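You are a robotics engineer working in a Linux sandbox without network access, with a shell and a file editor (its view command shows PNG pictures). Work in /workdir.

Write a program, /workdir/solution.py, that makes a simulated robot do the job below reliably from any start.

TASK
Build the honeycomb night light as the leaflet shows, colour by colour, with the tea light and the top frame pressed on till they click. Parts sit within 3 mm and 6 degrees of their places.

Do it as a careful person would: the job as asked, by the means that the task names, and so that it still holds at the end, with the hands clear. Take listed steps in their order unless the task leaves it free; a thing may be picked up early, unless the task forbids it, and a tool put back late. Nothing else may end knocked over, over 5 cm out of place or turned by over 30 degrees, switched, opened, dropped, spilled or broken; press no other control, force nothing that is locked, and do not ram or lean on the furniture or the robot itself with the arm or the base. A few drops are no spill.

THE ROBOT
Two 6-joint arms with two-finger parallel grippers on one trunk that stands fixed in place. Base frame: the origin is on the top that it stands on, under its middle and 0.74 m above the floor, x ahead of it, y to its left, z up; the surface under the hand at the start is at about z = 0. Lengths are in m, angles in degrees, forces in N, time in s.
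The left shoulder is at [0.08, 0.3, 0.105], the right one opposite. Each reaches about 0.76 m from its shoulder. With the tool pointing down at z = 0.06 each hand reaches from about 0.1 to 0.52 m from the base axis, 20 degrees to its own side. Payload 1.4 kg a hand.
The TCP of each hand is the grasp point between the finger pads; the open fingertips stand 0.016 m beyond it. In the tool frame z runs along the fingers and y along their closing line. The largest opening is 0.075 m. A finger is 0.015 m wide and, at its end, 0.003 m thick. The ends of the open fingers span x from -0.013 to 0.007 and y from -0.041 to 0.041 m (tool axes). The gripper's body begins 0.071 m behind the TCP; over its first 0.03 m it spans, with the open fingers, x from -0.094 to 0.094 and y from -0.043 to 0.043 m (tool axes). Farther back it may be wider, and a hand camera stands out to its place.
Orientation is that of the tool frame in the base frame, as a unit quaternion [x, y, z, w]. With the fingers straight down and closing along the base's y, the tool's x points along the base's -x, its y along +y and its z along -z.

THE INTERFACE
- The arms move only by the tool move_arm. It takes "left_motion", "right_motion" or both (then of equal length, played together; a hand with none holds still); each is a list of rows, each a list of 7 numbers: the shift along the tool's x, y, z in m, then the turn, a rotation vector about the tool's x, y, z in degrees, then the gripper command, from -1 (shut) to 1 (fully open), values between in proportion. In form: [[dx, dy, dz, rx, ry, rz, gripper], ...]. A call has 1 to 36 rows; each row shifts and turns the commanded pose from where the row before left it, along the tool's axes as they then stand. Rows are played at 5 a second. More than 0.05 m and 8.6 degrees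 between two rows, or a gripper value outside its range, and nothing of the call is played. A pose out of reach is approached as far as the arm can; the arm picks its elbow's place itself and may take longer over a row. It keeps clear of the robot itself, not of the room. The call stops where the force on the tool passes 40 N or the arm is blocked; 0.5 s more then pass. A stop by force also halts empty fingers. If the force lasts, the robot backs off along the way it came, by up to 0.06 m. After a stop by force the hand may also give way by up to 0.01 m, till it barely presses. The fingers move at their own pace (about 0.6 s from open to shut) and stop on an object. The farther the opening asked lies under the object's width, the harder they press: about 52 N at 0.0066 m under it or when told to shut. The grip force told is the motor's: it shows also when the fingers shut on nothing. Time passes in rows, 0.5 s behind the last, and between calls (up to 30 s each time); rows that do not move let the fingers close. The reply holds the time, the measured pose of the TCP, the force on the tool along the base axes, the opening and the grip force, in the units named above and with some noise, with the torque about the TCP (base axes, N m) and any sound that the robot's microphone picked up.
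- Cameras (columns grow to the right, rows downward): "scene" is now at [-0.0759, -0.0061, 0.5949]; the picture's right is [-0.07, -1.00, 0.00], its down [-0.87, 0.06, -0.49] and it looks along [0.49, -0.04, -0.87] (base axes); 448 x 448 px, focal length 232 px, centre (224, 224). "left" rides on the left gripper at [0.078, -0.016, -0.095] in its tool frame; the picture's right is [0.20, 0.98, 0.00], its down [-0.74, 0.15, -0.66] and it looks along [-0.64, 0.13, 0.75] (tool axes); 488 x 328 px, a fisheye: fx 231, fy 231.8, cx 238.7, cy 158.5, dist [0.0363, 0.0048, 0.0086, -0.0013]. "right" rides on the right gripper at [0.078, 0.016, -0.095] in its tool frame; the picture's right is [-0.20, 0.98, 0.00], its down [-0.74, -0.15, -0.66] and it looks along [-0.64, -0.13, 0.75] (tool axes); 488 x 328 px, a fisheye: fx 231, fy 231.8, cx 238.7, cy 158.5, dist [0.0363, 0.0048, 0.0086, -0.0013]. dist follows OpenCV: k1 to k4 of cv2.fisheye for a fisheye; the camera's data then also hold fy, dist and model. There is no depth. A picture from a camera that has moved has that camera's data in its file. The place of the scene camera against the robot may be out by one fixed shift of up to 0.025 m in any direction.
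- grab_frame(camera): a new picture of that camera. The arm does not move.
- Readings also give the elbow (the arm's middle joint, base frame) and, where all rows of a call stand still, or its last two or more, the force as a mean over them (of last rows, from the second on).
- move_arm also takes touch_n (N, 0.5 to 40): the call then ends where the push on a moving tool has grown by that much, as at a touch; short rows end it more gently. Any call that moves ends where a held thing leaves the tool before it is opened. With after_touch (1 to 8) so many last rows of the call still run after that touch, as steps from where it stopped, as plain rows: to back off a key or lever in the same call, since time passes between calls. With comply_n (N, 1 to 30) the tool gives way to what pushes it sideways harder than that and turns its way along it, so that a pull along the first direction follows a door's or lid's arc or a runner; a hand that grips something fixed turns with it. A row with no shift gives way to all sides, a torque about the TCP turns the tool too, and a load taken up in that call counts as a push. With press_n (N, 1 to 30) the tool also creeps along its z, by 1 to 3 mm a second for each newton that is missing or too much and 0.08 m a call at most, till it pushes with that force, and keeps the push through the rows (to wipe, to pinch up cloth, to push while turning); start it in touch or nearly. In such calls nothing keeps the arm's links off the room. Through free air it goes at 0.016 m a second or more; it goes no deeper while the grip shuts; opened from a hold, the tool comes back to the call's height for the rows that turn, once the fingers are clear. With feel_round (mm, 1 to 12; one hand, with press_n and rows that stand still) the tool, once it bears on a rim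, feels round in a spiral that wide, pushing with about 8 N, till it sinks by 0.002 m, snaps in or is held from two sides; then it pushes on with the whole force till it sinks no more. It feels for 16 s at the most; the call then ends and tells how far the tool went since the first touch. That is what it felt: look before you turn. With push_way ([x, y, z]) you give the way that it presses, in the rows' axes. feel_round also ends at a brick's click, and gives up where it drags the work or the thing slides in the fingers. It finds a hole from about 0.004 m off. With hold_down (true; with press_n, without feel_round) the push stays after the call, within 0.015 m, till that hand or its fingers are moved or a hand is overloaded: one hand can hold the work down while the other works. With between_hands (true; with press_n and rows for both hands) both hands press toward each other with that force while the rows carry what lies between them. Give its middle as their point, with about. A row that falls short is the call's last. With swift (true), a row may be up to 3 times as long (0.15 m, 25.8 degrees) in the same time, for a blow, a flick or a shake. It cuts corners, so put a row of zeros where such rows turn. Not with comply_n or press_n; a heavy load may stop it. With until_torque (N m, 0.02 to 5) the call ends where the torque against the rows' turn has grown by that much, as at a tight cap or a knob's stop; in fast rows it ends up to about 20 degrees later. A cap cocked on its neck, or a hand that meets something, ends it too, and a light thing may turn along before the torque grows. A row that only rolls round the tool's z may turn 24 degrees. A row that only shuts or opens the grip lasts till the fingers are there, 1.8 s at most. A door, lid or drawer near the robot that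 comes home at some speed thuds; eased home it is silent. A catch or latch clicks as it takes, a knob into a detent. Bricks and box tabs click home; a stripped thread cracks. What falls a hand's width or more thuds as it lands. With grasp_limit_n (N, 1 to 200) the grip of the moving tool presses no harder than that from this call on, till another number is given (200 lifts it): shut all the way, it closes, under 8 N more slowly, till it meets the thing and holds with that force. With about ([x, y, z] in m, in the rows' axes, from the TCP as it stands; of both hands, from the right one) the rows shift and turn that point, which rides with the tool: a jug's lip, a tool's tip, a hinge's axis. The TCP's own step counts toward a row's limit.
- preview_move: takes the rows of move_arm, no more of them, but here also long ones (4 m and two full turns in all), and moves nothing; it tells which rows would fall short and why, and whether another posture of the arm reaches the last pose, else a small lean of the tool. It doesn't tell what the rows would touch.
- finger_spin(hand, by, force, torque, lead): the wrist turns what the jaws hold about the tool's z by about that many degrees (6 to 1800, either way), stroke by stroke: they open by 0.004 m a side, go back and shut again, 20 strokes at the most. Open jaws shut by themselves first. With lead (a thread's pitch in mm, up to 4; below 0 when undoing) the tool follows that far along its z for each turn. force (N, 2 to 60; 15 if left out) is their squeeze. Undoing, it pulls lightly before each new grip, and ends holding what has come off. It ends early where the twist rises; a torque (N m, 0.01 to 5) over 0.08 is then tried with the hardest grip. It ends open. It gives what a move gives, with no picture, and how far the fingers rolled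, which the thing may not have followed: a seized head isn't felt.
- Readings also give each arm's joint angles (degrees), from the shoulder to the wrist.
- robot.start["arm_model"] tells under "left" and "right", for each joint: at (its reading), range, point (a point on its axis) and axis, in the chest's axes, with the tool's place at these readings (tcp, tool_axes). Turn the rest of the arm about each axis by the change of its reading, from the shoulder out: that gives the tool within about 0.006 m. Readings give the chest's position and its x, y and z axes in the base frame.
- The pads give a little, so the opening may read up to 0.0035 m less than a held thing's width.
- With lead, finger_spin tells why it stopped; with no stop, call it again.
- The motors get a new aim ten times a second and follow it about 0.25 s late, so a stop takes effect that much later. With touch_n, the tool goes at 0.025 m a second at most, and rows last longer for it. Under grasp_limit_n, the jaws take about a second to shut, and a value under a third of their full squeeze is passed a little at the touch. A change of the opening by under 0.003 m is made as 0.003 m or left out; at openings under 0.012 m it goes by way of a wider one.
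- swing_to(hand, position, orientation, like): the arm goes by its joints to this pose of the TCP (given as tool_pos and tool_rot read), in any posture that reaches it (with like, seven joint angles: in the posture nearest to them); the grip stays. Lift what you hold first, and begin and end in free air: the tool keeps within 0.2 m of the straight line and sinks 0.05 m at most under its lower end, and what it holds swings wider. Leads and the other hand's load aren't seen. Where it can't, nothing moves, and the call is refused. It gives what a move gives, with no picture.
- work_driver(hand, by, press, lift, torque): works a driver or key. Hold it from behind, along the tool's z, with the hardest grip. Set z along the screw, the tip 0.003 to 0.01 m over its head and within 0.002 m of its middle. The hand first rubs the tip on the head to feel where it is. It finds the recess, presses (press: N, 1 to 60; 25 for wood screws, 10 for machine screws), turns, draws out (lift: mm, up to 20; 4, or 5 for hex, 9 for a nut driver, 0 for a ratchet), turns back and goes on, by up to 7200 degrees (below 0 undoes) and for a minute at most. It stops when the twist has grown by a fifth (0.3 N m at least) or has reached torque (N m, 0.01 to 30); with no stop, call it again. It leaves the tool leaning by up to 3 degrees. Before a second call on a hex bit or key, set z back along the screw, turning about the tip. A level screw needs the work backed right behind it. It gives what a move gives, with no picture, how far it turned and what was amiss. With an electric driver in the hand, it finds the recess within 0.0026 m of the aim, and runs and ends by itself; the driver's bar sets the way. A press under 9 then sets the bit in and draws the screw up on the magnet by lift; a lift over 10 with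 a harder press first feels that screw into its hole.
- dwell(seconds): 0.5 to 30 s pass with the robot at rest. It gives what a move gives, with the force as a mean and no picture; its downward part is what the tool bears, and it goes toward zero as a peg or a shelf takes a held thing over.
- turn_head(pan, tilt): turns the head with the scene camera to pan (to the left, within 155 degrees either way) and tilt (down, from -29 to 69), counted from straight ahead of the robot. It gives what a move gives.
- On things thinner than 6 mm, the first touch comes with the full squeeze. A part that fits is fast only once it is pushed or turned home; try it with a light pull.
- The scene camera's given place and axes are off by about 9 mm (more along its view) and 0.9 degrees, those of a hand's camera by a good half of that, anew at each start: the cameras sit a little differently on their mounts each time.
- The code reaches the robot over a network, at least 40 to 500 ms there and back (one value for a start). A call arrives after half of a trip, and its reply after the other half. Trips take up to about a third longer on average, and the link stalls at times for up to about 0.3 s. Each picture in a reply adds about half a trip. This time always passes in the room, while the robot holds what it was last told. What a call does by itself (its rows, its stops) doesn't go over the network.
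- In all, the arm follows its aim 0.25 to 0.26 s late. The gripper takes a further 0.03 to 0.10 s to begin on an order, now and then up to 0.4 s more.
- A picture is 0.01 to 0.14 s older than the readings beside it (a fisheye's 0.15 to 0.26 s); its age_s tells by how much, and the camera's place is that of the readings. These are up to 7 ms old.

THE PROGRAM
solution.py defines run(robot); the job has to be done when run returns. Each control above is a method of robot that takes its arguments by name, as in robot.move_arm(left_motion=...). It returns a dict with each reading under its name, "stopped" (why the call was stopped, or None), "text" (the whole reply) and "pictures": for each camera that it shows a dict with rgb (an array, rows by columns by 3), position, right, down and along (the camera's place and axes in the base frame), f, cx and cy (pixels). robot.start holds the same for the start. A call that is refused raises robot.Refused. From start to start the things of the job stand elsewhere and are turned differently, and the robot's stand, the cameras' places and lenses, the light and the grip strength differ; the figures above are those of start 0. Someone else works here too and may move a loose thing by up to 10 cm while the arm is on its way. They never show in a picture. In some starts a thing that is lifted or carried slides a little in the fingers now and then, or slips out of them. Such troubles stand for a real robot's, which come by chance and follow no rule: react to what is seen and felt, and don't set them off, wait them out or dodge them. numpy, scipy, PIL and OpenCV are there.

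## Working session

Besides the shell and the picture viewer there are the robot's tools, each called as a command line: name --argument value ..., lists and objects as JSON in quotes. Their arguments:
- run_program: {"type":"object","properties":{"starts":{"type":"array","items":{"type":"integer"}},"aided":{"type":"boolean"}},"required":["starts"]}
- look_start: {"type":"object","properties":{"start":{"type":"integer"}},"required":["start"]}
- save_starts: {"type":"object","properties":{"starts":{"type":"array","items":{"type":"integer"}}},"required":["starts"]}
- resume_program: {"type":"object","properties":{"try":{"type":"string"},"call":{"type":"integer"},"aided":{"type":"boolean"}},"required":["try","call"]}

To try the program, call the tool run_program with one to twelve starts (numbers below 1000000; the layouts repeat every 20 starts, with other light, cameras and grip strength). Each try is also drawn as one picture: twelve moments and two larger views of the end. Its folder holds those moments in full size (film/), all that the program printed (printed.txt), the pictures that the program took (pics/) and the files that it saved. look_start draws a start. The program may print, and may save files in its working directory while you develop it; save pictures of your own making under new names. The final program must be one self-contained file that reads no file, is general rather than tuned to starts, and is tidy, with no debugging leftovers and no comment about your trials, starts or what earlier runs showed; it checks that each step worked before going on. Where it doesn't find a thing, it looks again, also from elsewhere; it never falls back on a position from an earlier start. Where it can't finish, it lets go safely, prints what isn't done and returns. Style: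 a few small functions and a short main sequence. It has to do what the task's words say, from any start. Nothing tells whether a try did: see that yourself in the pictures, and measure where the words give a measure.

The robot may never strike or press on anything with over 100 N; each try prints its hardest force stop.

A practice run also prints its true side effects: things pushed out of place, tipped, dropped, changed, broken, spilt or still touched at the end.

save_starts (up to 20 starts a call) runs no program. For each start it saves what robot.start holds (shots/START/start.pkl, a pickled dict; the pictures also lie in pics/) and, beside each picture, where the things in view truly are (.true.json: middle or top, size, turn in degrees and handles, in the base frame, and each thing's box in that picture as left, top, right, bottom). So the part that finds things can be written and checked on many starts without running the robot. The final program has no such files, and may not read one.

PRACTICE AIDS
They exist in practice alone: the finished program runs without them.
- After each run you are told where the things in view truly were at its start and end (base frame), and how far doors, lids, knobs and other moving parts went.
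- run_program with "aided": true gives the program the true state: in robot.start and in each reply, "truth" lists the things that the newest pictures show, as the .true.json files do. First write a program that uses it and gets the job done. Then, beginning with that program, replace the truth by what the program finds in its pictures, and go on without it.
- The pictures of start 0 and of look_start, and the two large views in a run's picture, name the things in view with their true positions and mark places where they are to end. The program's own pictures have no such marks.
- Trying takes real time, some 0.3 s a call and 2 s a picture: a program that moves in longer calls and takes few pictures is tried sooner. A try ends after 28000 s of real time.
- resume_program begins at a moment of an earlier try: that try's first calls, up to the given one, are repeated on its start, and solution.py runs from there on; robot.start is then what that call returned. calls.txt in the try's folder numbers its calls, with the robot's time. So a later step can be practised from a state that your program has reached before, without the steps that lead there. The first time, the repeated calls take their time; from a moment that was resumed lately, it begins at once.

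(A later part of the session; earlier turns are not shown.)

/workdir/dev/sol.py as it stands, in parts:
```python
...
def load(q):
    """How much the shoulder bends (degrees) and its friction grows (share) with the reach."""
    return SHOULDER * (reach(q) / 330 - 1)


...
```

run_program --starts '[1,2,6,7,8,9,10,13,14,15,16,17]' --aided true

```text
start 1: the program ran to its end; ended at 742 s after 435 calls; force stops 0; side effects: none; picture: runs/014_start1/film.png
truly, at the start (base frame, m): dowelled hexagon plate middle [0.343, 0.005, 0.051], turned -91.0 degrees; blue drilled bar middle [0.288, 0.18, 0.031], turned -1.0 degrees; blue drilled bar middle [0.393, -0.121, 0.031], turned -1.0 degrees; blue drilled bar middle [0.399, 0.279, 0.031], turned -1.0 degrees; green drilled bar middle [0.397, 0.129, 0.031], turned -1.0 degrees; green drilled bar middle [0.289, 0.23, 0.031], turned -1.0 degrees; green drilled bar middle [0.282, -0.169, 0.031], turned -1.0 degrees; yellow drilled bar middle [0.289, 0.28, 0.031], turned -1.0 degrees; yellow drilled bar middle [0.392, -0.171, 0.031], turned -1.0 degrees; yellow drilled bar middle [0.398, 0.179, 0.031], turned -1.0 degrees; red drilled bar middle [0.283, -0.119, 0.031], turned -1.0 degrees; red drilled bar middle [0.399, 0.229, 0.031], turned -1.0 degrees; red drilled bar middle [0.287, 0.13, 0.031], turned -1.0 degrees; battery tea light middle [0.328, 0.34, 0.038], turned -91.0 degrees; hexagon top frame middle [0.339, -0.283, 0.032], turned -91.0 degrees; black craft board middle [0.343, 0.005, 0.014], turned -91.0 degrees
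truly, at the end (base frame, m): dowelled hexagon plate middle [0.339, 0.002, 0.051], turned -92.0 degrees; blue drilled bar middle [0.316, 0.043, 0.032], turned 28.0 degrees; blue drilled bar middle [0.386, 0.0, 0.032], turned 89.0 degrees; blue drilled bar middle [0.314, -0.039, 0.032], turned -32.0 degrees; green drilled bar middle [0.291, 0.003, 0.042], turned -92.0 degrees; green drilled bar middle [0.364, 0.042, 0.042], turned -32.0 degrees; green drilled bar middle [0.361, -0.04, 0.042], turned 28.0 degrees; yellow drilled bar middle [0.314, -0.039, 0.052], turned -31.0 degrees; yellow drilled bar middle [0.386, 0.0, 0.052], turned 89.0 degrees; yellow drilled bar middle [0.316, 0.044, 0.052], turned 28.0 degrees; red drilled bar middle [0.361, -0.04, 0.062], turned 29.0 degrees; red drilled bar middle [0.364, 0.042, 0.062], turned -32.0 degrees; red drilled bar middle [0.291, 0.003, 0.062], turned -92.0 degrees; battery tea light middle [0.339, 0.002, 0.046], turned -160.0 degrees; hexagon top frame middle [0.339, 0.002, 0.073], turned -92.0 degrees

start 2: the program ran to its end; ended at 295 s after 163 calls; force stops 0; side effects: none; picture: runs/014_start2/film.png
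truly, at the start (base frame, m): dowelled hexagon plate middle [0.296, -0.177, 0.051], turned -89.0 degrees; blue drilled bar middle [0.234, -0.003, 0.031], turned 1.0 degrees; blue drilled bar middle [0.35, -0.3, 0.031], turned 1.0 degrees; blue drilled bar middle [0.342, 0.099, 0.031], turned 1.0 degrees; green drilled bar middle [0.345, -0.051, 0.031], turned 1.0 degrees; green drilled bar middle [0.233, 0.047, 0.031], turned 1.0 degrees; green drilled bar middle [0.241, -0.353, 0.031], turned 1.0 degrees; yellow drilled bar middle [0.232, 0.097, 0.031], turned 1.0 degrees; yellow drilled bar middle [0.351, -0.35, 0.031], turned 1.0 degrees; yellow drilled bar middle [0.344, -0.001, 0.031], turned 1.0 degrees; red drilled bar middle [0.24, -0.303, 0.031], turned 1.0 degrees; red drilled bar middle [0.343, 0.049, 0.031], turned 1.0 degrees; red drilled bar middle [0.235, -0.053, 0.031], turned 1.0 degrees; battery tea light middle [0.268, 0.158, 0.038], turned -89.0 degrees; hexagon top frame middle [0.302, -0.465, 0.032], turned -89.0 degrees; black craft board middle [0.296, -0.177, 0.014], turned -89.0 degrees
truly, at the end (base frame, m): dowelled hexagon plate middle [0.294, -0.173, 0.051], turned -89.0 degrees; blue drilled bar middle [0.342, -0.172, 0.032], turned 92.0 degrees; blue drilled bar middle [0.27, -0.133, 0.032], turned 32.0 degrees; blue drilled bar middle [0.342, 0.117, 0.027], turned 1.0 degrees; green drilled bar middle [0.345, -0.051, 0.031], turned 1.0 degrees; green drilled bar middle [0.233, 0.047, 0.031], turned 1.0 degrees; green drilled bar middle [0.241, -0.353, 0.031], turned 1.0 degrees; yellow drilled bar middle [0.232, 0.097, 0.031], turned 1.0 degrees; yellow drilled bar middle [0.351, -0.35, 0.031], turned 1.0 degrees; yellow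 drilled bar middle [0.344, -0.001, 0.031], turned 1.0 degrees; red drilled bar middle [0.24, -0.303, 0.031], turned 1.0 degrees; red drilled bar middle [0.343, 0.049, 0.031], turned 1.0 degrees; red drilled bar middle [0.235, -0.053, 0.031], turned 1.0 degrees; battery tea light middle [0.294, -0.173, 0.046], turned -150.0 degrees; hexagon top frame middle [0.302, -0.465, 0.032], turned -89.0 degrees; black craft board middle [0.296, -0.177, 0.014], turned -89.0 degrees
Stopped: the right arm stopped: out of reach. Not done: 1 blue, 3 green, 3 yellow, 3 red, 1 frame

start 6: the program ran to its end; ended at 712 s after 443 calls; force stops 0; side effects: none; picture: runs/014_start6/film.png
truly, at the start (base frame, m): dowelled hexagon plate middle [0.341, -0.04, 0.051], turned -92.0 degrees; blue drilled bar middle [0.29, 0.137, 0.031], turned -2.0 degrees; blue drilled bar middle [0.387, -0.167, 0.031], turned -2.0 degrees; blue drilled bar middle [0.404, 0.232, 0.031], turned -2.0 degrees; green drilled bar middle [0.398, 0.082, 0.031], turned -2.0 degrees; green drilled bar middle [0.292, 0.187, 0.031], turned -2.0 degrees; green drilled bar middle [0.275, -0.213, 0.031], turned -2.0 degrees; yellow drilled bar middle [0.294, 0.237, 0.031], turned -2.0 degrees; yellow drilled bar middle [0.385, -0.217, 0.031], turned -2.0 degrees; yellow drilled bar middle [0.4, 0.132, 0.031], turned -2.0 degrees; red drilled bar middle [0.278, -0.163, 0.031], turned -2.0 degrees; red drilled bar middle [0.402, 0.182, 0.031], turned -2.0 degrees; red drilled bar middle [0.288, 0.087, 0.031], turned -2.0 degrees; battery tea light middle [0.335, 0.295, 0.038], turned -92.0 degrees; hexagon top frame middle [0.329, -0.328, 0.032], turned -92.0 degrees; black craft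 board middle [0.341, -0.04, 0.014], turned -92.0 degrees
truly, at the end (base frame, m): dowelled hexagon plate middle [0.339, -0.039, 0.051], turned -94.0 degrees; blue drilled bar middle [0.317, 0.003, 0.032], turned 27.0 degrees; blue drilled bar middle [0.386, -0.042, 0.032], turned 86.0 degrees; blue drilled bar middle [0.313, -0.079, 0.032], turned -34.0 degrees; green drilled bar middle [0.292, -0.036, 0.042], turned -93.0 degrees; green drilled bar middle [0.365, 0.001, 0.042], turned -34.0 degrees; green drilled bar middle [0.36, -0.081, 0.042], turned 26.0 degrees; yellow drilled bar middle [0.318, 0.003, 0.052], turned 27.0 degrees; yellow drilled bar middle [0.386, -0.042, 0.052], turned 87.0 degrees; yellow drilled bar middle [0.313, -0.079, 0.052], turned -33.0 degrees; red drilled bar middle [0.36, -0.082, 0.062], turned 27.0 degrees; red drilled bar middle [0.365, 0.0, 0.062], turned -33.0 degrees; red drilled bar middle [0.291, -0.037, 0.062], turned -93.0 degrees; battery tea light middle [0.339, -0.039, 0.046], turned -158.0 degrees; hexagon top frame middle [0.339, -0.039, 0.073], turned -93.0 degrees

start 7: the program ran to its end; ended at 780 s after 465 calls; force stops 0; side effects: none; picture: runs/014_start7/film.png
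truly, at the start (base frame, m): dowelled hexagon plate middle [0.348, -0.029, 0.051], turned -93.0 degrees; blue drilled bar middle [0.301, 0.15, 0.031], turned -3.0 degrees; blue drilled bar middle [0.393, -0.156, 0.031], turned -3.0 degrees; blue drilled bar middle [0.416, 0.243, 0.031], turned -3.0 degrees; green drilled bar middle [0.407, 0.093, 0.031], turned -3.0 degrees; green drilled bar middle [0.304, 0.199, 0.031], turned -3.0 degrees; green drilled bar middle [0.28, -0.2, 0.031], turned -3.0 degrees; yellow drilled bar middle [0.307, 0.249, 0.031], turned -3.0 degrees; yellow drilled bar middle [0.39, -0.206, 0.031], turned -3.0 degrees; yellow drilled bar middle [0.41, 0.143, 0.031], turned -3.0 degrees; red drilled bar middle [0.283, -0.15, 0.031], turned -3.0 degrees; red drilled bar middle [0.413, 0.193, 0.031], turned -3.0 degrees; red drilled bar middle [0.298, 0.1, 0.031], turned -3.0 degrees; battery tea light middle [0.348, 0.307, 0.038], turned -93.0 degrees; hexagon top frame middle [0.331, -0.316, 0.032], turned -93.0 degrees; black craft board middle [0.348, -0.029, 0.014], turned -93.0 degrees
truly, at the end (base frame, m): dowelled hexagon plate middle [0.343, -0.027, 0.051], turned -91.0 degrees; blue drilled bar middle [0.32, 0.014, 0.032], turned 29.0 degrees; blue drilled bar middle [0.39, -0.028, 0.032], turned 89.0 degrees; blue drilled bar middle [0.319, -0.068, 0.032], turned -31.0 degrees; green drilled bar middle [0.295, -0.026, 0.042], turned -92.0 degrees; green drilled bar middle [0.367, 0.013, 0.042], turned -31.0 degrees; green drilled bar middle [0.366, -0.069, 0.042], turned 29.0 degrees; yellow drilled bar middle [0.319, -0.068, 0.052], turned -31.0 degrees; yellow drilled bar middle [0.39, -0.028, 0.052], turned 89.0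 degrees; yellow drilled bar middle [0.321, 0.014, 0.052], turned 29.0 degrees; red drilled bar middle [0.366, -0.069, 0.062], turned 29.0 degrees; red drilled bar middle [0.368, 0.014, 0.062], turned -31.0 degrees; red drilled bar middle [0.296, -0.026, 0.062], turned -91.0 degrees; battery tea light middle [0.343, -0.027, 0.046], turned -153.0 degrees; hexagon top frame middle [0.343, -0.027, 0.073], turned -91.0 degrees
Stopped: the right arm stopped: out of reach. Not done: 1 frame

start 8: the program ran to its end; ended at 819 s after 492 calls; force stops 0; side effects: none; picture: runs/014_start8/film.png
truly, at the start (base frame, m): dowelled hexagon plate middle [0.355, -0.044, 0.051], turned -88.0 degrees; blue drilled bar middle [0.291, 0.129, 0.031], turned 2.0 degrees; blue drilled bar middle [0.411, -0.167, 0.031], turned 2.0 degrees; blue drilled bar middle [0.397, 0.233, 0.031], turned 2.0 degrees; green drilled bar middle [0.402, 0.083, 0.031], turned 2.0 degrees; green drilled bar middle [0.289, 0.179, 0.031], turned 2.0 degrees; green drilled bar middle [0.303, -0.221, 0.031], turned 2.0 degrees; yellow drilled bar middle [0.287, 0.229, 0.031], turned 2.0 degrees; yellow drilled bar middle [0.413, -0.217, 0.031], turned 2.0 degrees; yellow drilled bar middle [0.401, 0.133, 0.031], turned 2.0 degrees; red drilled bar middle [0.301, -0.171, 0.031], turned 2.0 degrees; red drilled bar middle [0.399, 0.183, 0.031], turned 2.0 degrees; red drilled bar middle [0.292, 0.079, 0.031], turned 2.0 degrees; battery tea light middle [0.323, 0.29, 0.038], turned -88.0 degrees; hexagon top frame middle [0.365, -0.332, 0.032], turned -88.0 degrees; black craft board middle [0.355, -0.044, 0.014], turned -88.0 degrees
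truly, at the end (base frame, m): dowelled hexagon plate middle [0.354, -0.045, 0.051], turned -88.0 degrees; blue drilled bar middle [0.329, -0.005, 0.032], turned 32.0 degrees; blue drilled bar middle [0.401, -0.043, 0.032], turned 92.0 degrees; blue drilled bar middle [0.332, -0.086, 0.032], turned -28.0 degrees; green drilled bar middle [0.376, -0.003, 0.042], turned -28.0 degrees; green drilled bar middle [0.307, -0.046, 0.042], turned -88.0 degrees; green drilled bar middle [0.379, -0.085, 0.042], turned 32.0 degrees; yellow drilled bar middle [0.332, -0.087, 0.052], turned -28.0 degrees; yellow drilled bar middle [0.402, -0.043, 0.052], turned 92.0 degrees; yellow drilled bar middle [0.329, -0.005, 0.052], turned 32.0 degrees; red drilled bar middle [0.379, -0.085, 0.062], turned 32.0 degrees; red drilled bar middle [0.377, -0.003, 0.062], turned -28.0 degrees; red drilled bar middle [0.307, -0.047, 0.062], turned -88.0 degrees; battery tea light middle [0.354, -0.045, 0.046], turned -149.0 degrees; hexagon top frame middle [0.354, -0.045, 0.073], turned -88.0 degrees

start 9: the program ran to its end; ended at 718 s after 425 calls; force stops 0; side effects: none; picture: runs/014_start9/film.png
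truly, at the start (base frame, m): dowelled hexagon plate middle [0.339, -0.025, 0.051], turned -93.0 degrees; blue drilled bar middle [0.292, 0.153, 0.031], turned -3.0 degrees; blue drilled bar middle [0.384, -0.153, 0.031], turned -3.0 degrees; blue drilled bar middle [0.407, 0.246, 0.031], turned -3.0 degrees; green drilled bar middle [0.398, 0.097, 0.031], turned -3.0 degrees; green drilled bar middle [0.294, 0.203, 0.031], turned -3.0 degrees; green drilled bar middle [0.271, -0.197, 0.031], turned -3.0 degrees; yellow drilled bar middle [0.297, 0.253, 0.031], turned -3.0 degrees; yellow drilled bar middle [0.381, -0.203, 0.031], turned -3.0 degrees; yellow drilled bar middle [0.401, 0.147, 0.031], turned -3.0 degrees; red drilled bar middle [0.274, -0.147, 0.031], turned -3.0 degrees; red drilled bar middle [0.404, 0.197, 0.031], turned -3.0 degrees; red drilled bar middle [0.289, 0.103, 0.031], turned -3.0 degrees; battery tea light middle [0.339, 0.31, 0.038], turned -93.0 degrees; hexagon top frame middle [0.323, -0.313, 0.032], turned -93.0 degrees; black craft board middle [0.339, -0.025, 0.014], turned -93.0 degrees
truly, at the end (base frame, m): dowelled hexagon plate middle [0.339, -0.025, 0.051], turned -93.0 degrees; blue drilled bar middle [0.318, 0.017, 0.032], turned 27.0 degrees; blue drilled bar middle [0.387, -0.027, 0.032], turned 87.0 degrees; blue drilled bar middle [0.314, -0.065, 0.032], turned -33.0 degrees; green drilled bar middle [0.292, -0.023, 0.042], turned -93.0 degrees; green drilled bar middle [0.365, 0.015, 0.042], turned -33.0 degrees; green drilled bar middle [0.361, -0.067, 0.042], turned 27.0 degrees; yellow drilled bar middle [0.318, 0.017, 0.052], turned 27.0 degrees; yellow drilled bar middle [0.387, -0.027, 0.052], turned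 88.0 degrees; yellow drilled bar middle [0.314, -0.065, 0.052], turned -33.0 degrees; red drilled bar middle [0.362, -0.068, 0.062], turned 27.0 degrees; red drilled bar middle [0.365, 0.014, 0.062], turned -33.0 degrees; red drilled bar middle [0.292, -0.022, 0.062], turned -93.0 degrees; battery tea light middle [0.339, -0.025, 0.046], turned -151.0 degrees; hexagon top frame middle [0.339, -0.025, 0.073], turned -93.0 degrees

start 10: the program ran to its end; ended at 767 s after 471 calls; force stops 0; side effects: none; picture: runs/014_start10/film.png
truly, at the start (base frame, m): dowelled hexagon plate middle [0.306, -0.065, 0.051], turned -91.0 degrees; blue drilled bar middle [0.251, 0.111, 0.031], turned -1.0 degrees; blue drilled bar middle [0.356, -0.19, 0.031], turned -1.0 degrees; blue drilled bar middle [0.362, 0.209, 0.031], turned -1.0 degrees; green drilled bar middle [0.36, 0.059, 0.031], turned -1.0 degrees; green drilled bar middle [0.252, 0.161, 0.031], turned -1.0 degrees; green drilled bar middle [0.246, -0.239, 0.031], turned -1.0 degrees; yellow drilled bar middle [0.252, 0.211, 0.031], turned -1.0 degrees; yellow drilled bar middle [0.356, -0.24, 0.031], turned -1.0 degrees; yellow drilled bar middle [0.361, 0.109, 0.031], turned -1.0 degrees; red drilled bar middle [0.246, -0.189, 0.031], turned -1.0 degrees; red drilled bar middle [0.362, 0.159, 0.031], turned -1.0 degrees; red drilled bar middle [0.25, 0.061, 0.031], turned -1.0 degrees; battery tea light middle [0.291, 0.271, 0.038], turned -91.0 degrees; hexagon top frame middle [0.302, -0.353, 0.032], turned -91.0 degrees; black craft board middle [0.306, -0.065, 0.014], turned -91.0 degrees
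truly, at the end (base frame, m): dowelled hexagon plate middle [0.307, -0.064, 0.051], turned -93.0 degrees; blue drilled bar middle [0.354, -0.067, 0.032], turned 87.0 degrees; blue drilled bar middle [0.286, -0.021, 0.032], turned 26.0 degrees; blue drilled bar middle [0.281, -0.104, 0.032], turned -34.0 degrees; green drilled bar middle [0.26, -0.061, 0.042], turned -93.0 degrees; green drilled bar middle [0.333, -0.025, 0.042], turned -34.0 degrees; green drilled bar middle [0.328, -0.106, 0.042], turned 27.0 degrees; yellow drilled bar middle [0.281, -0.103, 0.052], turned -33.0 degrees; yellow drilled bar middle [0.354, -0.067, 0.052], turned 87.0 degrees; yellow drilled bar middle [0.286, -0.022, 0.052], turned 27.0 degrees; red drilled bar middle [0.328, -0.107, 0.062], turned 26.0 degrees; red drilled bar middle [0.334, -0.024, 0.062], turned -33.0 degrees; red drilled bar middle [0.26, -0.061, 0.062], turned -93.0 degrees; battery tea light middle [0.307, -0.064, 0.046], turned -163.0 degrees; hexagon top frame middle [0.307, -0.064, 0.073], turned -93.0 degrees

start 13: the program ran to its end; ended at 732 s after 431 calls; force stops 0; side effects: none; picture: runs/014_start13/film.png
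truly, at the start (base frame, m): dowelled hexagon plate middle [0.356, -0.042, 0.051], turned -93.0 degrees; blue drilled bar middle [0.306, 0.136, 0.031], turned -3.0 degrees; blue drilled bar middle [0.402, -0.169, 0.031], turned -3.0 degrees; blue drilled bar middle [0.42, 0.231, 0.031], turned -3.0 degrees; green drilled bar middle [0.413, 0.081, 0.031], turned -3.0 degrees; green drilled bar middle [0.308, 0.186, 0.031], turned -3.0 degrees; green drilled bar middle [0.29, -0.214, 0.031], turned -3.0 degrees; yellow drilled bar middle [0.31, 0.236, 0.031], turned -3.0 degrees; yellow drilled bar middle [0.4, -0.219, 0.031], turned -3.0 degrees; yellow drilled bar middle [0.416, 0.131, 0.031], turned -3.0 degrees; red drilled bar middle [0.292, -0.164, 0.031], turned -3.0 degrees; red drilled bar middle [0.418, 0.181, 0.031], turned -3.0 degrees; red drilled bar middle [0.303, 0.086, 0.031], turned -3.0 degrees; battery tea light middle [0.351, 0.294, 0.038], turned -93.0 degrees; hexagon top frame middle [0.343, -0.329, 0.032], turned -93.0 degrees; black craft board middle [0.356, -0.042, 0.014], turned -93.0 degrees
truly, at the end (base frame, m): dowelled hexagon plate middle [0.353, -0.042, 0.051], turned -92.0 degrees; blue drilled bar middle [0.331, 0.0, 0.032], turned 28.0 degrees; blue drilled bar middle [0.401, -0.043, 0.032], turned 88.0 degrees; blue drilled bar middle [0.328, -0.082, 0.032], turned -32.0 degrees; green drilled bar middle [0.306, -0.041, 0.042], turned -91.0 degrees; green drilled bar middle [0.378, -0.002, 0.042], turned -32.0 degrees; green drilled bar middle [0.376, -0.084, 0.042], turned 28.0 degrees; yellow drilled bar middle [0.328, -0.083, 0.052], turned -32.0 degrees; yellow drilled bar middle [0.401, -0.044, 0.052], turned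 88.0 degrees; yellow drilled bar middle [0.331, 0.0, 0.052], turned 28.0 degrees; red drilled bar middle [0.376, -0.084, 0.062], turned 28.0 degrees; red drilled bar middle [0.378, -0.002, 0.062], turned -32.0 degrees; red drilled bar middle [0.306, -0.041, 0.062], turned -92.0 degrees; battery tea light middle [0.353, -0.042, 0.046], turned -140.0 degrees; hexagon top frame middle [0.353, -0.042, 0.073], turned -92.0 degrees

start 14: the program ran to its end; ended at 832 s after 471 calls; force stops 0; side effects: none; picture: runs/014_start14/film.png
truly, at the start (base frame, m): dowelled hexagon plate middle [0.36, -0.049, 0.051], turned -91.0 degrees; blue drilled bar middle [0.305, 0.127, 0.031], turned -1.0 degrees; blue drilled bar middle [0.41, -0.175, 0.031], turned -1.0 degrees; blue drilled bar middle [0.416, 0.225, 0.031], turned -1.0 degrees; green drilled bar middle [0.414, 0.075, 0.031], turned -1.0 degrees; green drilled bar middle [0.306, 0.177, 0.031], turned -1.0 degrees; green drilled bar middle [0.3, -0.223, 0.031], turned -1.0 degrees; yellow drilled bar middle [0.306, 0.227, 0.031], turned -1.0 degrees; yellow drilled bar middle [0.41, -0.225, 0.031], turned -1.0 degrees; yellow drilled bar middle [0.415, 0.125, 0.031], turned -1.0 degrees; red drilled bar middle [0.3, -0.173, 0.031], turned -1.0 degrees; red drilled bar middle [0.416, 0.175, 0.031], turned -1.0 degrees; red drilled bar middle [0.304, 0.077, 0.031], turned -1.0 degrees; battery tea light middle [0.345, 0.286, 0.038], turned -91.0 degrees; hexagon top frame middle [0.356, -0.337, 0.032], turned -91.0 degrees; black craft board middle [0.36, -0.049, 0.014], turned -91.0 degrees
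truly, at the end (base frame, m): dowelled hexagon plate middle [0.356, -0.045, 0.051], turned -91.0 degrees; blue drilled bar middle [0.334, -0.004, 0.032], turned 29.0 degrees; blue drilled bar middle [0.404, -0.047, 0.032], turned 89.0 degrees; blue drilled bar middle [0.332, -0.086, 0.032], turned -32.0 degrees; green drilled bar middle [0.309, -0.045, 0.042], turned -91.0 degrees; green drilled bar middle [0.381, -0.005, 0.042], turned -31.0 degrees; green drilled bar middle [0.379, -0.087, 0.042], turned 28.0 degrees; yellow drilled bar middle [0.332, -0.086, 0.052], turned -31.0 degrees; yellow drilled bar middle [0.404, -0.047, 0.052], turned 89.0 degrees; yellow drilled bar middle [0.334, -0.004, 0.052], turned 29.0 degrees; red drilled bar middle [0.38, -0.087, 0.062], turned 29.0 degrees; red drilled bar middle [0.381, -0.005, 0.062], turned -31.0 degrees; red drilled bar middle [0.309, -0.045, 0.062], turned -91.0 degrees; battery tea light middle [0.356, -0.045, 0.046], turned -147.0 degrees; hexagon top frame middle [0.356, -0.045, 0.073], turned -91.0 degrees

start 15: the program ran to its end; ended at 845 s after 480 calls; force stops 0; side effects: none; picture: runs/014_start15/film.png
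truly, at the start (base frame, m): dowelled hexagon plate middle [0.34, 0.007, 0.051], turned -91.0 degrees; blue drilled bar middle [0.286, 0.183, 0.031], turned -1.0 degrees; blue drilled bar middle [0.39, -0.119, 0.031], turned -1.0 degrees; blue drilled bar middle [0.398, 0.281, 0.031], turned -1.0 degrees; green drilled bar middle [0.395, 0.131, 0.031], turned -1.0 degrees; green drilled bar middle [0.287, 0.233, 0.031], turned -1.0 degrees; green drilled bar middle [0.279, -0.167, 0.031], turned -1.0 degrees; yellow drilled bar middle [0.288, 0.283, 0.031], turned -1.0 degrees; yellow drilled bar middle [0.389, -0.169, 0.031], turned -1.0 degrees; yellow drilled bar middle [0.396, 0.181, 0.031], turned -1.0 degrees; red drilled bar middle [0.28, -0.117, 0.031], turned -1.0 degrees; red drilled bar middle [0.397, 0.231, 0.031], turned -1.0 degrees; red drilled bar middle [0.285, 0.133, 0.031], turned -1.0 degrees; battery tea light middle [0.327, 0.343, 0.038], turned -91.0 degrees; hexagon top frame middle [0.335, -0.281, 0.032], turned -91.0 degrees; black craft board middle [0.34, 0.007, 0.014], turned -91.0 degrees
truly, at the end (base frame, m): dowelled hexagon plate middle [0.343, 0.007, 0.051], turned -89.0 degrees; blue drilled bar middle [0.319, 0.047, 0.032], turned 31.0 degrees; blue drilled bar middle [0.39, 0.007, 0.032], turned 91.0 degrees; blue drilled bar middle [0.32, -0.035, 0.032], turned -29.0 degrees; green drilled bar middle [0.296, 0.006, 0.042], turned -89.0 degrees; green drilled bar middle [0.367, 0.048, 0.042], turned -29.0 degrees; green drilled bar middle [0.367, -0.034, 0.042], turned 31.0 degrees; yellow drilled bar middle [0.319, 0.047, 0.052], turned 31.0 degrees; yellow drilled bar middle [0.391, 0.008, 0.052], turned 91.0 degrees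; yellow drilled bar middle [0.32, -0.035, 0.052], turned -29.0 degrees; red drilled bar middle [0.368, -0.034, 0.062], turned 31.0 degrees; red drilled bar middle [0.367, 0.048, 0.062], turned -29.0 degrees; red drilled bar middle [0.296, 0.006, 0.062], turned -89.0 degrees; battery tea light middle [0.343, 0.007, 0.046], turned -147.0 degrees; hexagon top frame middle [0.343, 0.007, 0.073], turned -89.0 degrees

start 16: the program ran to its end; ended at 755 s after 466 calls; force stops 0; side effects: none; picture: runs/014_start16/film.png
truly, at the start (base frame, m): dowelled hexagon plate middle [0.346, -0.046, 0.051], turned -89.0 degrees; blue drilled bar middle [0.286, 0.128, 0.031], turned 1.0 degrees; blue drilled bar middle [0.4, -0.171, 0.031], turned 1.0 degrees; blue drilled bar middle [0.395, 0.229, 0.031], turned 1.0 degrees; green drilled bar middle [0.397, 0.079, 0.031], turned 1.0 degrees; green drilled bar middle [0.286, 0.178, 0.031], turned 1.0 degrees; green drilled bar middle [0.29, -0.222, 0.031], turned 1.0 degrees; yellow drilled bar middle [0.285, 0.228, 0.031], turned 1.0 degrees; yellow drilled bar middle [0.4, -0.221, 0.031], turned 1.0 degrees; yellow drilled bar middle [0.396, 0.129, 0.031], turned 1.0 degrees; red drilled bar middle [0.29, -0.172, 0.031], turned 1.0 degrees; red drilled bar middle [0.396, 0.179, 0.031], turned 1.0 degrees; red drilled bar middle [0.287, 0.078, 0.031], turned 1.0 degrees; battery tea light middle [0.322, 0.288, 0.038], turned -89.0 degrees; hexagon top frame middle [0.349, -0.334, 0.032], turned -89.0 degrees; black craft board middle [0.346, -0.046, 0.014], turned -89.0 degrees
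truly, at the end (base frame, m): dowelled hexagon plate middle [0.345, -0.047, 0.051], turned -89.0 degrees; blue drilled bar middle [0.32, -0.006, 0.032], turned 31.0 degrees; blue drilled bar middle [0.392, -0.047, 0.032], turned 91.0 degrees; blue drilled bar middle [0.322, -0.089, 0.032], turned -29.0 degrees; green drilled bar middle [0.297, -0.048, 0.042], turned -89.0 degrees; green drilled bar middle [0.368, -0.006, 0.042], turned -29.0 degrees; green drilled bar middle [0.369, -0.088, 0.042], turned 31.0 degrees; yellow drilled bar middle [0.321, -0.006, 0.052], turned 30.0 degrees; yellow drilled bar middle [0.393, -0.046, 0.052], turned 91.0 degrees; yellow drilled bar middle [0.322, -0.089, 0.052], turned -29.0 degrees; red drilled bar middle [0.369, -0.088, 0.062], turned 31.0 degrees; red drilled bar middle [0.368, -0.006, 0.062], turned -29.0 degrees; red drilled bar middle [0.298, -0.048, 0.062], turned -89.0 degrees; battery tea light middle [0.345, -0.047, 0.046], turned -148.0 degrees; hexagon top frame middle [0.345, -0.047, 0.073], turned -89.0 degrees

start 17: the program ran to its end; ended at 553 s after 318 calls; force stops 0; side effects: none; picture: runs/014_start17/film.png
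truly, at the start (base frame, m): dowelled hexagon plate middle [0.344, -0.038, 0.051], turned -93.0 degrees; blue drilled bar middle [0.294, 0.14, 0.031], turned -3.0 degrees; blue drilled bar middle [0.391, -0.165, 0.031], turned -3.0 degrees; blue drilled bar middle [0.409, 0.235, 0.031], turned -3.0 degrees; green drilled bar middle [0.402, 0.085, 0.031], turned -3.0 degrees; green drilled bar middle [0.297, 0.19, 0.031], turned -3.0 degrees; green drilled bar middle [0.278, -0.21, 0.031], turned -3.0 degrees; yellow drilled bar middle [0.299, 0.24, 0.031], turned -3.0 degrees; yellow drilled bar middle [0.388, -0.215, 0.031], turned -3.0 degrees; yellow drilled bar middle [0.404, 0.135, 0.031], turned -3.0 degrees; red drilled bar middle [0.281, -0.16, 0.031], turned -3.0 degrees; red drilled bar middle [0.406, 0.185, 0.031], turned -3.0 degrees; red drilled bar middle [0.292, 0.09, 0.031], turned -3.0 degrees; battery tea light middle [0.34, 0.298, 0.038], turned -93.0 degrees; hexagon top frame middle [0.331, -0.326, 0.032], turned -93.0 degrees; black craft board middle [0.344, -0.038, 0.014], turned -93.0 degrees
truly, at the end (base frame, m): dowelled hexagon plate middle [0.338, -0.116, 0.051], turned -102.0 degrees; blue drilled bar middle [0.321, 0.116, 0.027], turned -6.0 degrees; blue drilled bar middle [0.323, -0.071, 0.032], turned 18.0 degrees; blue drilled bar middle [0.33, -0.199, 0.027], turned -20.0 degrees; green drilled bar middle [0.404, -0.018, 0.027], turned -4.0 degrees; green drilled bar middle [0.302, 0.097, 0.031], turned -3.0 degrees; green drilled bar middle [0.276, -0.297, 0.031], turned -4.0 degrees; yellow drilled bar middle [0.305, 0.147, 0.031], turned -4.0 degrees; yellow drilled bar middle [0.386, -0.304, 0.031], turned -4.0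 degrees; yellow drilled bar middle [0.407, 0.03, 0.028], turned -4.0 degrees; red drilled bar middle [0.28, -0.248, 0.031], turned -3.0 degrees; red drilled bar middle [0.411, 0.088, 0.031], turned -6.0 degrees; red drilled bar middle [0.295, -0.001, 0.031], turned -4.0 degrees; battery tea light middle [0.338, -0.116, 0.046], turned -167.0 degrees; hexagon top frame middle [0.327, -0.413, 0.032], turned -94.0 degrees; black craft board middle [0.346, -0.126, 0.014], turned -94.0 degrees
Stopped: the blue part is not where it was seen. Not done: 2 blue, 3 green, 3 yellow, 3 red, 1 frame
```

```bash
cd /workdir; sort -k3 -n /tmp/mem.txt | grep Mem | tail -1; for d in runs/014_*; do echo == $d; grep "TROUBLE\|TEXT\|press\|False jump\|end real\|Error" $d/dbg.txt | grep -v "heard: snap" | cut -c1-200 | head -14; done
```

```text
Mem:            3984        1437        2331          13         441        2547
== runs/014_start1
#60    press True 20 [1.4, -3.1, 18.9] [-0.56  0.36 -2.69]
#427    press True 16 [-0.4, -0.8, 9.8] [ 0.15 -0.25 -4.11]
#435 end real 1207s cpu 34s
== runs/014_start10
#72    press True 24 [-0.8, 0.6, 18.4] [-0.80 -0.11 -4.35]
#463    press True 16 [-1.2, -0.4, 11.6] [ 0.45 -0.52 -2.03]
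#471 end real 1267s cpu 35s
== runs/014_start13
#62    press True 20 [-2.8, 3.6, 14.1] [ 0.47 -0.43 -4.47]
#423    press True 16 [0.0, 1.0, 12.7] [ 0.09  0.97 -3.77]
#431 end real 1189s cpu 35s
== runs/014_start14
#68    press True 16 [3.1, -3.3, 15.1] [-0.49 -0.12 -3.70]
#463    press True 16 [0.9, 1.3, 15.3] [-0.44  0.99 -3.36]
#471 end real 1325s cpu 38s
== runs/014_start15
#70    press True 24 [0.9, -0.3, 20.2] [-0.85  1.19 -2.31]
#472    press True 16 [-1.2, 2.6, 15.6] [ 0.06  0.88 -2.09]
#480 end real 1317s cpu 35s
== runs/014_start16
#69    press True 20 [-1.6, 2.2, 16.6] [-1.24 -0.18 -3.41]
#458    press True 16 [-0.6, 1.4, 14.5] [ 0.18  0.59 -2.30]
#466 end real 1266s cpu 35s
== runs/014_start17
#65    press True 20 [-7.7, 8.4, 15.1] [-0.22 -0.52 -4.50]
#147 TROUBLE the blue part is not on its place
#239 TEXT 363.3 ['left hand out of reach, approached as far as the arm can: row 2 (row 2: joint 4 at its end (1 is at the shoulder); short by 0.013 m and 3.0 degrees)']
#239 TROUBLE the left arm stopped: out of reach
#247 TROUBLE the blue part is not on its place
#266 TROUBLE the plate is not where it was
#272 TROUBLE the blue part is not on its place
#278 TROUBLE the blue part is not where it was seen
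#287 TROUBLE the blue part is not where it was seen
#293 TROUBLE the blue part is not where it was seen
#299 TROUBLE the blue part is not where it was seen
#308 TROUBLE the blue part is not where it was seen
#314 TROUBLE the blue part is not where it was seen
#318 end real 769s cpu 24s
== runs/014_start2
#62    press True 24 [0.0, -0.3, 17.7] [ 0.36 -0.19 -3.06]
#110 TROUBLE the grip missed the blue part
#150 TROUBLE the blue part is not where it was seen
#158 TROUBLE the blue part is not where it should be
#160 TEXT 288.3 ['right hand out of reach, approached as far as the arm can: row 6 (row 6: joint 4 at its end (1 is at the shoulder); short by 0.009 m and 0.0 degrees)']
#163 end real 435s cpu 18s
== runs/014_start6
#64    press True 24 [0.3, -1.5, 19.8] [-1.55 -1.03 -4.17]
#435    press True 16 [1.4, 0.6, 13.3] [ 0.54 -0.61 -2.78]
#443 end real 1224s cpu 34s
== runs/014_start7
#59    press True 20 [-0.9, 0.2, 16.0] [-0.59 -0.97 -4.14]
#456    press True 16 [-0.2, -0.6, 10.9] [ 0.14 -0.12 -3.84]
#457 TEXT 764.3 ['left hand out of reach, approached as far as the arm can: row 2 (row 2: the arm would meet the other arm; short by 0.019 m and 3.0 degrees)']
#457 TROUBLE the left arm stopped: out of reach
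#460 TEXT 768.5 ['right hand out of reach, approached as far as the arm can: row 2 (row 2: the arm would meet the other arm; short by 0.037 m and 7.0 degrees)']
#465 end real 1294s cpu 36s
== runs/014_start8
#67    press True 20 [1.6, -1.4, 18.2] [-1.11 -0.52 -4.11]
#208 TEXT 348.6 ['left hand out of reach, approached as far as the arm can: row 1 (row 1: joint 4 at its end (1 is at the shoulder); short by 0.004 m and 1.0 degrees)']
#208 TROUBLE the left arm stopped: out of reach
#215 TROUBLE the green part is not on its place
#484    press True 16 [-0.3, 0.6, 15.7] [ 0.43  0.85 -3.48]
#492 end real 1354s cpu 38s
== runs/014_start9
#66    press True 20 [-3.5, 1.5, 15.1] [-0.66 -0.57 -3.29]
#417    press True 16 [0.1, 0.8, 13.1] [-0.07  1.05 -2.95]
#425 end real 1169s cpu 33s
```

View /workdir/runs/014_start17/film.png

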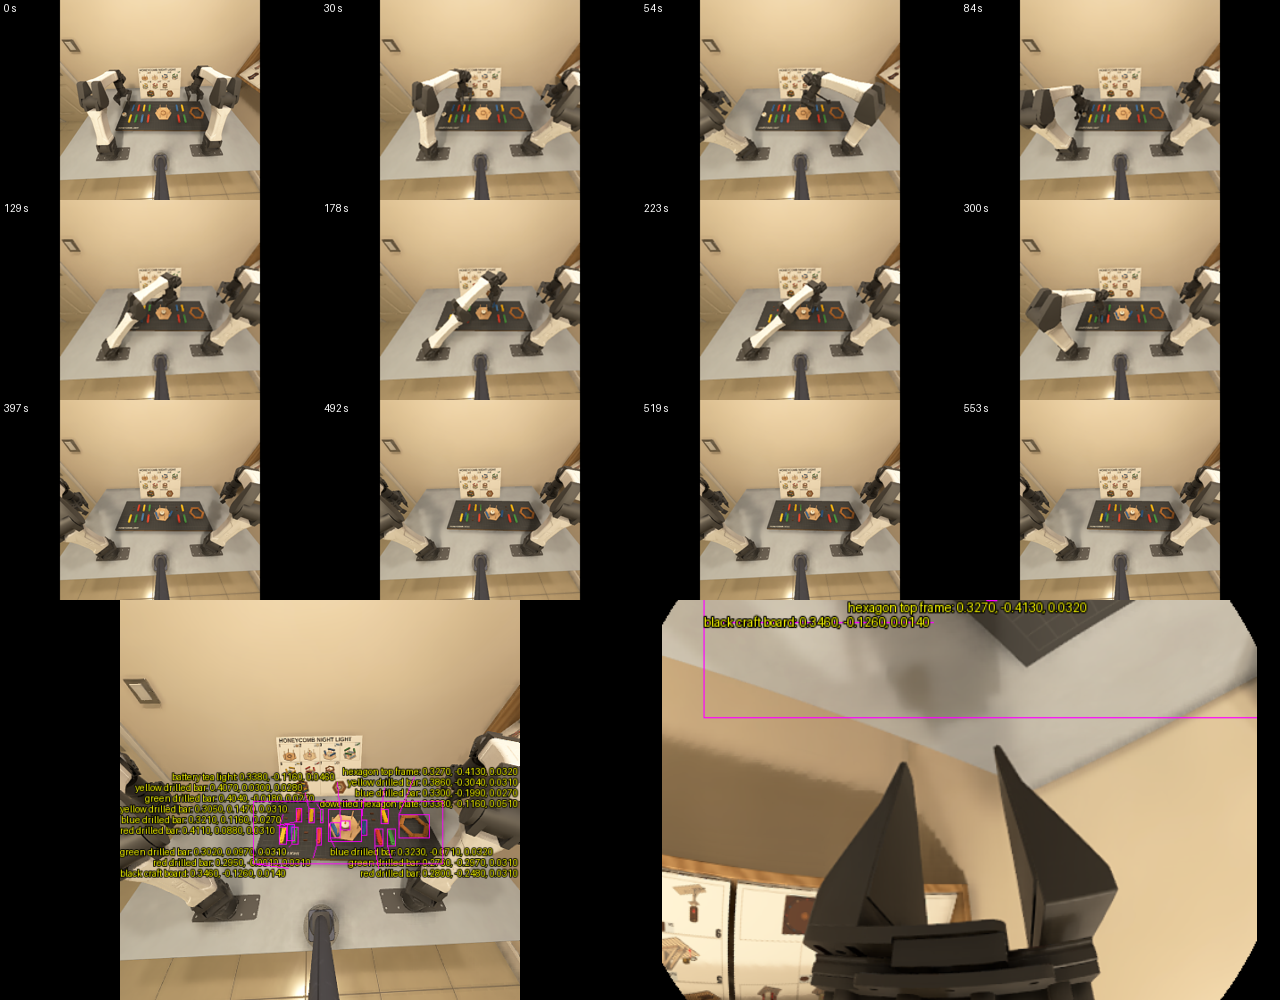

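```bash
cd /workdir && cat > dev/moves.py <<'E'
"""moves.py run [from to]: truth changes of things not in the hand"""
import sys,pickle,glob,numpy as np
from numpy.linalg import norm
from scipy.optimize import linear_sum_assignment as lsa
for run in sorted(glob.glob('/workdir/runs/'+sys.argv[1])):
    L=pickle.load(open(run+'/log.pkl','rb'));print('==',run)
    lo,hi=(int(sys.argv[2]),int(sys.argv[3])) if len(sys.argv)>3 else (0,1e9)
    st={}
    for i,(n,k,r) in enumerate(L):
        if n=='grab_frame' or not r.get('truth'): continue
        for name in {t['name'] for t in r['truth']}:
            now=[np.r_[np.array(t['centre'])*1000,t['yaw'],t.get('tilt',0)] for t in r['truth'] if t['name']==name]
            old=st.setdefault(name,now)
            C=np.array([[norm(a[:3]-b[:3])**.5 for b in now] for a in old])
            for a,b in zip(*lsa(C)):
                d=now[b]-old[a];held=any(norm(np.array(r[h+'_tool_pos'])*1000-now[b][:3])<70 and r[h+'_finger_force']>15 and r[h+'_finger_gap']>.005 for h in ('left','right')) and 'plate' not in name and 'board' not in name
                if (norm(d[:3])>3.5 or abs(d[4])>5) and lo<=i<=hi and (not held or len(sys.argv)>4): print(i,r['clock'],name,old[a].astype(int),'->',now[b].astype(int),'held'*held,[r[h+'_force'] for h in ('left','right') if h+'_motion' in k])
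                old[a]=now[b]
E
python3 dev/moves.py 014_start17; sed -n '/^#11[0-9] /,/^#150 /p' runs/014_start17/dbg.txt | grep -v "    track 0\.[89]" | cut -c1-150 | head -70
```

```text
== /workdir/runs/014_start17
60 121.2 dowelled hexagon plate [344 -37  51 -93   0] -> [346 -40  50 -92   0]  [[-1.6, 2.7, 5.5]]
143 227.4 dowelled hexagon plate [347 -40  51 -92   0] -> [ 336  -26   51 -101    0]  [[-2.6, 4.1, -1.9]]
143 227.4 battery tea light [ 347  -40   46 -158    0] -> [ 336  -26   46 -167    0]  [[-2.6, 4.1, -1.9]]
144 228.5 blue drilled bar [331 -96  39 -32   1] -> [330 -99  31 -30  14]  [[-4.1, 6.8, -1.8]]
173 276.0 blue drilled bar [321  18  39  19   0] -> [321  18  32  19   0]  [[0.4, 0.6, 0.1]]
242 374.1 blue drilled bar [309 138  58  -2   2] -> [308 137  31  -2   0]  [[2.1, -1.7, 0.6]]
265 426.8 hexagon top frame [ 331 -326   32  -93    0] -> [ 327 -413   32  -94    0]  [[0.1, -0.4, 0.4]]
265 426.8 yellow drilled bar [299 239  31  -3   0] -> [305 147  31  -4   0]  [[0.1, -0.4, 0.4]]
265 426.8 yellow drilled bar [ 388 -215   31   -3    0] -> [ 386 -304   31   -4    0]  [[0.1, -0.4, 0.4]]
265 426.8 yellow drilled bar [404 135  31  -3   0] -> [407  30  28  -4  32]  [[0.1, -0.4, 0.4]]
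265 426.8 dowelled hexagon plate [ 336  -27   51 -101    0] -> [ 338 -116   51 -102    0]  [[0.1, -0.4, 0.4]]
265 426.8 black craft board [344 -38  14 -93   0] -> [ 346 -126   14  -94    0]  [[0.1, -0.4, 0.4]]
265 426.8 blue drilled bar [321  18  32  19   0] -> [323 -71  32  18   0]  [[0.1, -0.4, 0.4]]
265 426.8 blue drilled bar [ 331 -100   31  -29   14] -> [ 330 -199   27  -20   32]  [[0.1, -0.4, 0.4]]
265 426.8 red drilled bar [ 281 -160   31   -3    0] -> [ 280 -248   31   -3    0]  [[0.1, -0.4, 0.4]]
265 426.8 red drilled bar [406 185  31  -3   0] -> [411  88  31  -6   0]  [[0.1, -0.4, 0.4]]
265 426.8 red drilled bar [292  90  31  -3   0] -> [295  -1  31  -4   0]  [[0.1, -0.4, 0.4]]
265 426.8 battery tea light [ 336  -27   46 -167    0] -> [ 338 -116   46 -167    0]  [[0.1, -0.4, 0.4]]
265 426.8 green drilled bar [402  85  31  -3   0] -> [404 -18  27  -4  90]  [[0.1, -0.4, 0.4]]
265 426.8 green drilled bar [297 190  31  -3   0] -> [302  97  31  -3   0]  [[0.1, -0.4, 0.4]]
265 426.8 green drilled bar [ 278 -210   31   -3    0] -> [ 276 -297   31   -4    0]  [[0.1, -0.4, 0.4]]
268 436.3 yellow drilled bar [305 146  32  -4  12] -> [305 147  31  -4   0]  [[-1.2, 0.0, 0.4]]
268 436.3 blue drilled bar [322 129  41  -5   1] -> [321 119  28  -6 134]  [[-1.2, 0.0, 0.4]]
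269 439.0 blue drilled bar [321 119  28  -6 134] -> [321 116  27  -6 148]  [[0.2, 0.3, 0.2]]
#118     steer 9 [ 50.38 -21.79  -0.06]
#119 look left True jump [ 1.79 -1.11  9.69]
#119     plate 0.95 [-17.09 -12.10   0.19]
#119   hover [ 51.80 -21.94  52.60  -7.04 -16.79  -0.06]
#129     steer 9 [ 49.79 -21.53  -0.02]
#130 look left True jump [-1.56  0.68 -6.34]
#130     plate 0.91 [-17.12 -12.09   0.14]
#130   hover [ 46.96 -21.49  48.30  -6.85 -15.14  -0.13]
#140     steer 9 [ 49.51 -21.66  -0.03]
#142     track 0.78 0.75 [ 0.09  0.13  0.04  0.99 -0.10  0.03]
#142     plate 0.90 [-17.16 -12.25   0.18]
#142   dipped [ 53.23 -22.75 -25.41  -4.10  -9.13   0.07]
#147 look left True jump [ 5.00 -4.58 -2.15]
#147   seated 0.33 [ 0.01  0.02 29.12 -0.34 -0.01  0.06] plate 0.33 [ 2.95 -2.46  0.36]
#147 TROUBLE the blue part is not on its place
#151 scene blue [(0.97, [-84.0, 168.0]), (0.91, [36.0, -136.0]), (0.84, [-30.0, -76.0])]
#151 costs [[7.0, 3.0, 3.0], [1.0, 0.0, 3.0], [2.0, 2.0, 3.0]] 1 1
#153 spots blue [(0.91, 4), (0.61, 81)]
#153 measure blue [  31.98 -134.96    7.00   -0.00    0.00   -0.04] [98, 56]
#153 plan right lean 7 31.0 heading -0 30
#155     track 1.00 0.92 [ 0.81 -0.28 -1.15 -0.30 -0.81  0.12]
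#159     steer 2 [-0.25 -0.84 -0.03]
#162   closed gap 15.0 [-1.12  0.49 -0.90  0.26  0.55 -0.01]
#164     plate 0.27 [-17.68 -12.35   2.31]
#164     plate 0.86 [-28.73   1.33  -8.93]
#164   over [ -1.37 -15.40  68.51  -0.48   0.02   8.86]
#166     plate 0.87 [-28.78   1.35  -9.03]
#166   hover [ 1.33  0.64  3.70  0.68 -0.90  0.56]
#168     steer 2 [-0.05  0.16  0.08]
#169     plate 0.85 [-28.79   1.37  -9.04]
#169   hover [ 0.10  0.31  3.89  0.56 -0.64  0.09]
#169     steer 0 [-0.06  0.19  0.04]
#171     plate 0.82 [-28.83   1.33  -8.96]
#171   dipped [-0.07  0.12 -4.52 -0.03  0.36  0.01]
#175   seated 0.86 [-0.01 -0.07  0.99  0.98  0.36  0.09] plate 0.90 [-8.78 10.79 -8.65]
#177 scene blue [(0.97, [-84.0, 168.0]), (0.83, [-32.0, -76.0])]
#177 costs [[5.0, 0.0], [2.0, 0.0]] 0 1
#179 look left True jump [ 5.25 -5.39  6.67]
#179 spots blue [(0.89, 7)]
#179 measure blue [-78.07 165.01   7.00   0.00   0.00  -0.10] [98, 71]
#179 plan left lean 7 31.0 heading -0 -30
#187     steer 4 [-0.12  0.17 -0.01]
#190   closed gap 15.2 [-0.87 -0.39 -1.24  1.04  0.55  1.07]
#192     track 0.76 0.82 [-0.75 -0.03  0.85  1.65  0.99  0.21]
#192     plate 0.84 [-28.85   1.00  -8.74]
#192   over [ 4.91 -0.92 69.09  0.12  0.13  0.49]
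#194     track 0.73 0.80 [-0.76 -0.10  0.89  1.32  1.00  0.15]
#194     plate 0.88 [-28.83   0.99  -8.78]
#194   hover [ 1.80 -0.43  5.47  1.05 -0.06  0.31]
#196     steer 2 [-0.02 -0.09  0.09]
#197     plate 0.87 [-28.84   0.94  -8.71]
#197   hover [ 0.12 -1.07 11.79  0.71  0.05 -0.01]
#203     steer 6 [-0.20 -0.12  0.03]
#204     plate 0.79 [-28.82   1.00  -8.77]
#204   hover [ 0.22 -0.70 32.31  0.53 -1.07  0.09]
#204     steer 0 [ 0.37 -0.52  0.04]
#208     track 0.78 0.80 [ 0.05  0.13  0.01  0.39 -0.09  0.17]
#208     plate 0.85 [-28.78   0.69  -8.65]
#208   dipped [ 4.72 -1.56  2.10  1.78  4.16  0.01]
#211     plate 0.86 [-28.82   0.66  -8.65]
#211   hover [ 1.79 -2.62  2.27 -0.31 -0.76 -0.04]
#215     steer 4 [ 0.33 -0.04  0.05]
#216     plate 0.83 [-28.83   0.70  -8.61]
#216   hover [ 1.88 -0.94 13.12  0.10 -1.22 -0.00]
#226     steer 9 [ 2.48 -0.33  0.02]
#227     track 0.78 0.83 [ 0.07  0.11 -0.02  0.75 -0.20  0.06]
#227     plate 0.84 [-28.71   0.74  -8.71]
#227   hover [ 0.25 -0.83 59.89 -0.63 -3.71  0.17]
#237     steer 9 [ 69.33 -20.02   0.02]
#238 look left True jump [-0.65  1.05  6.69]
```

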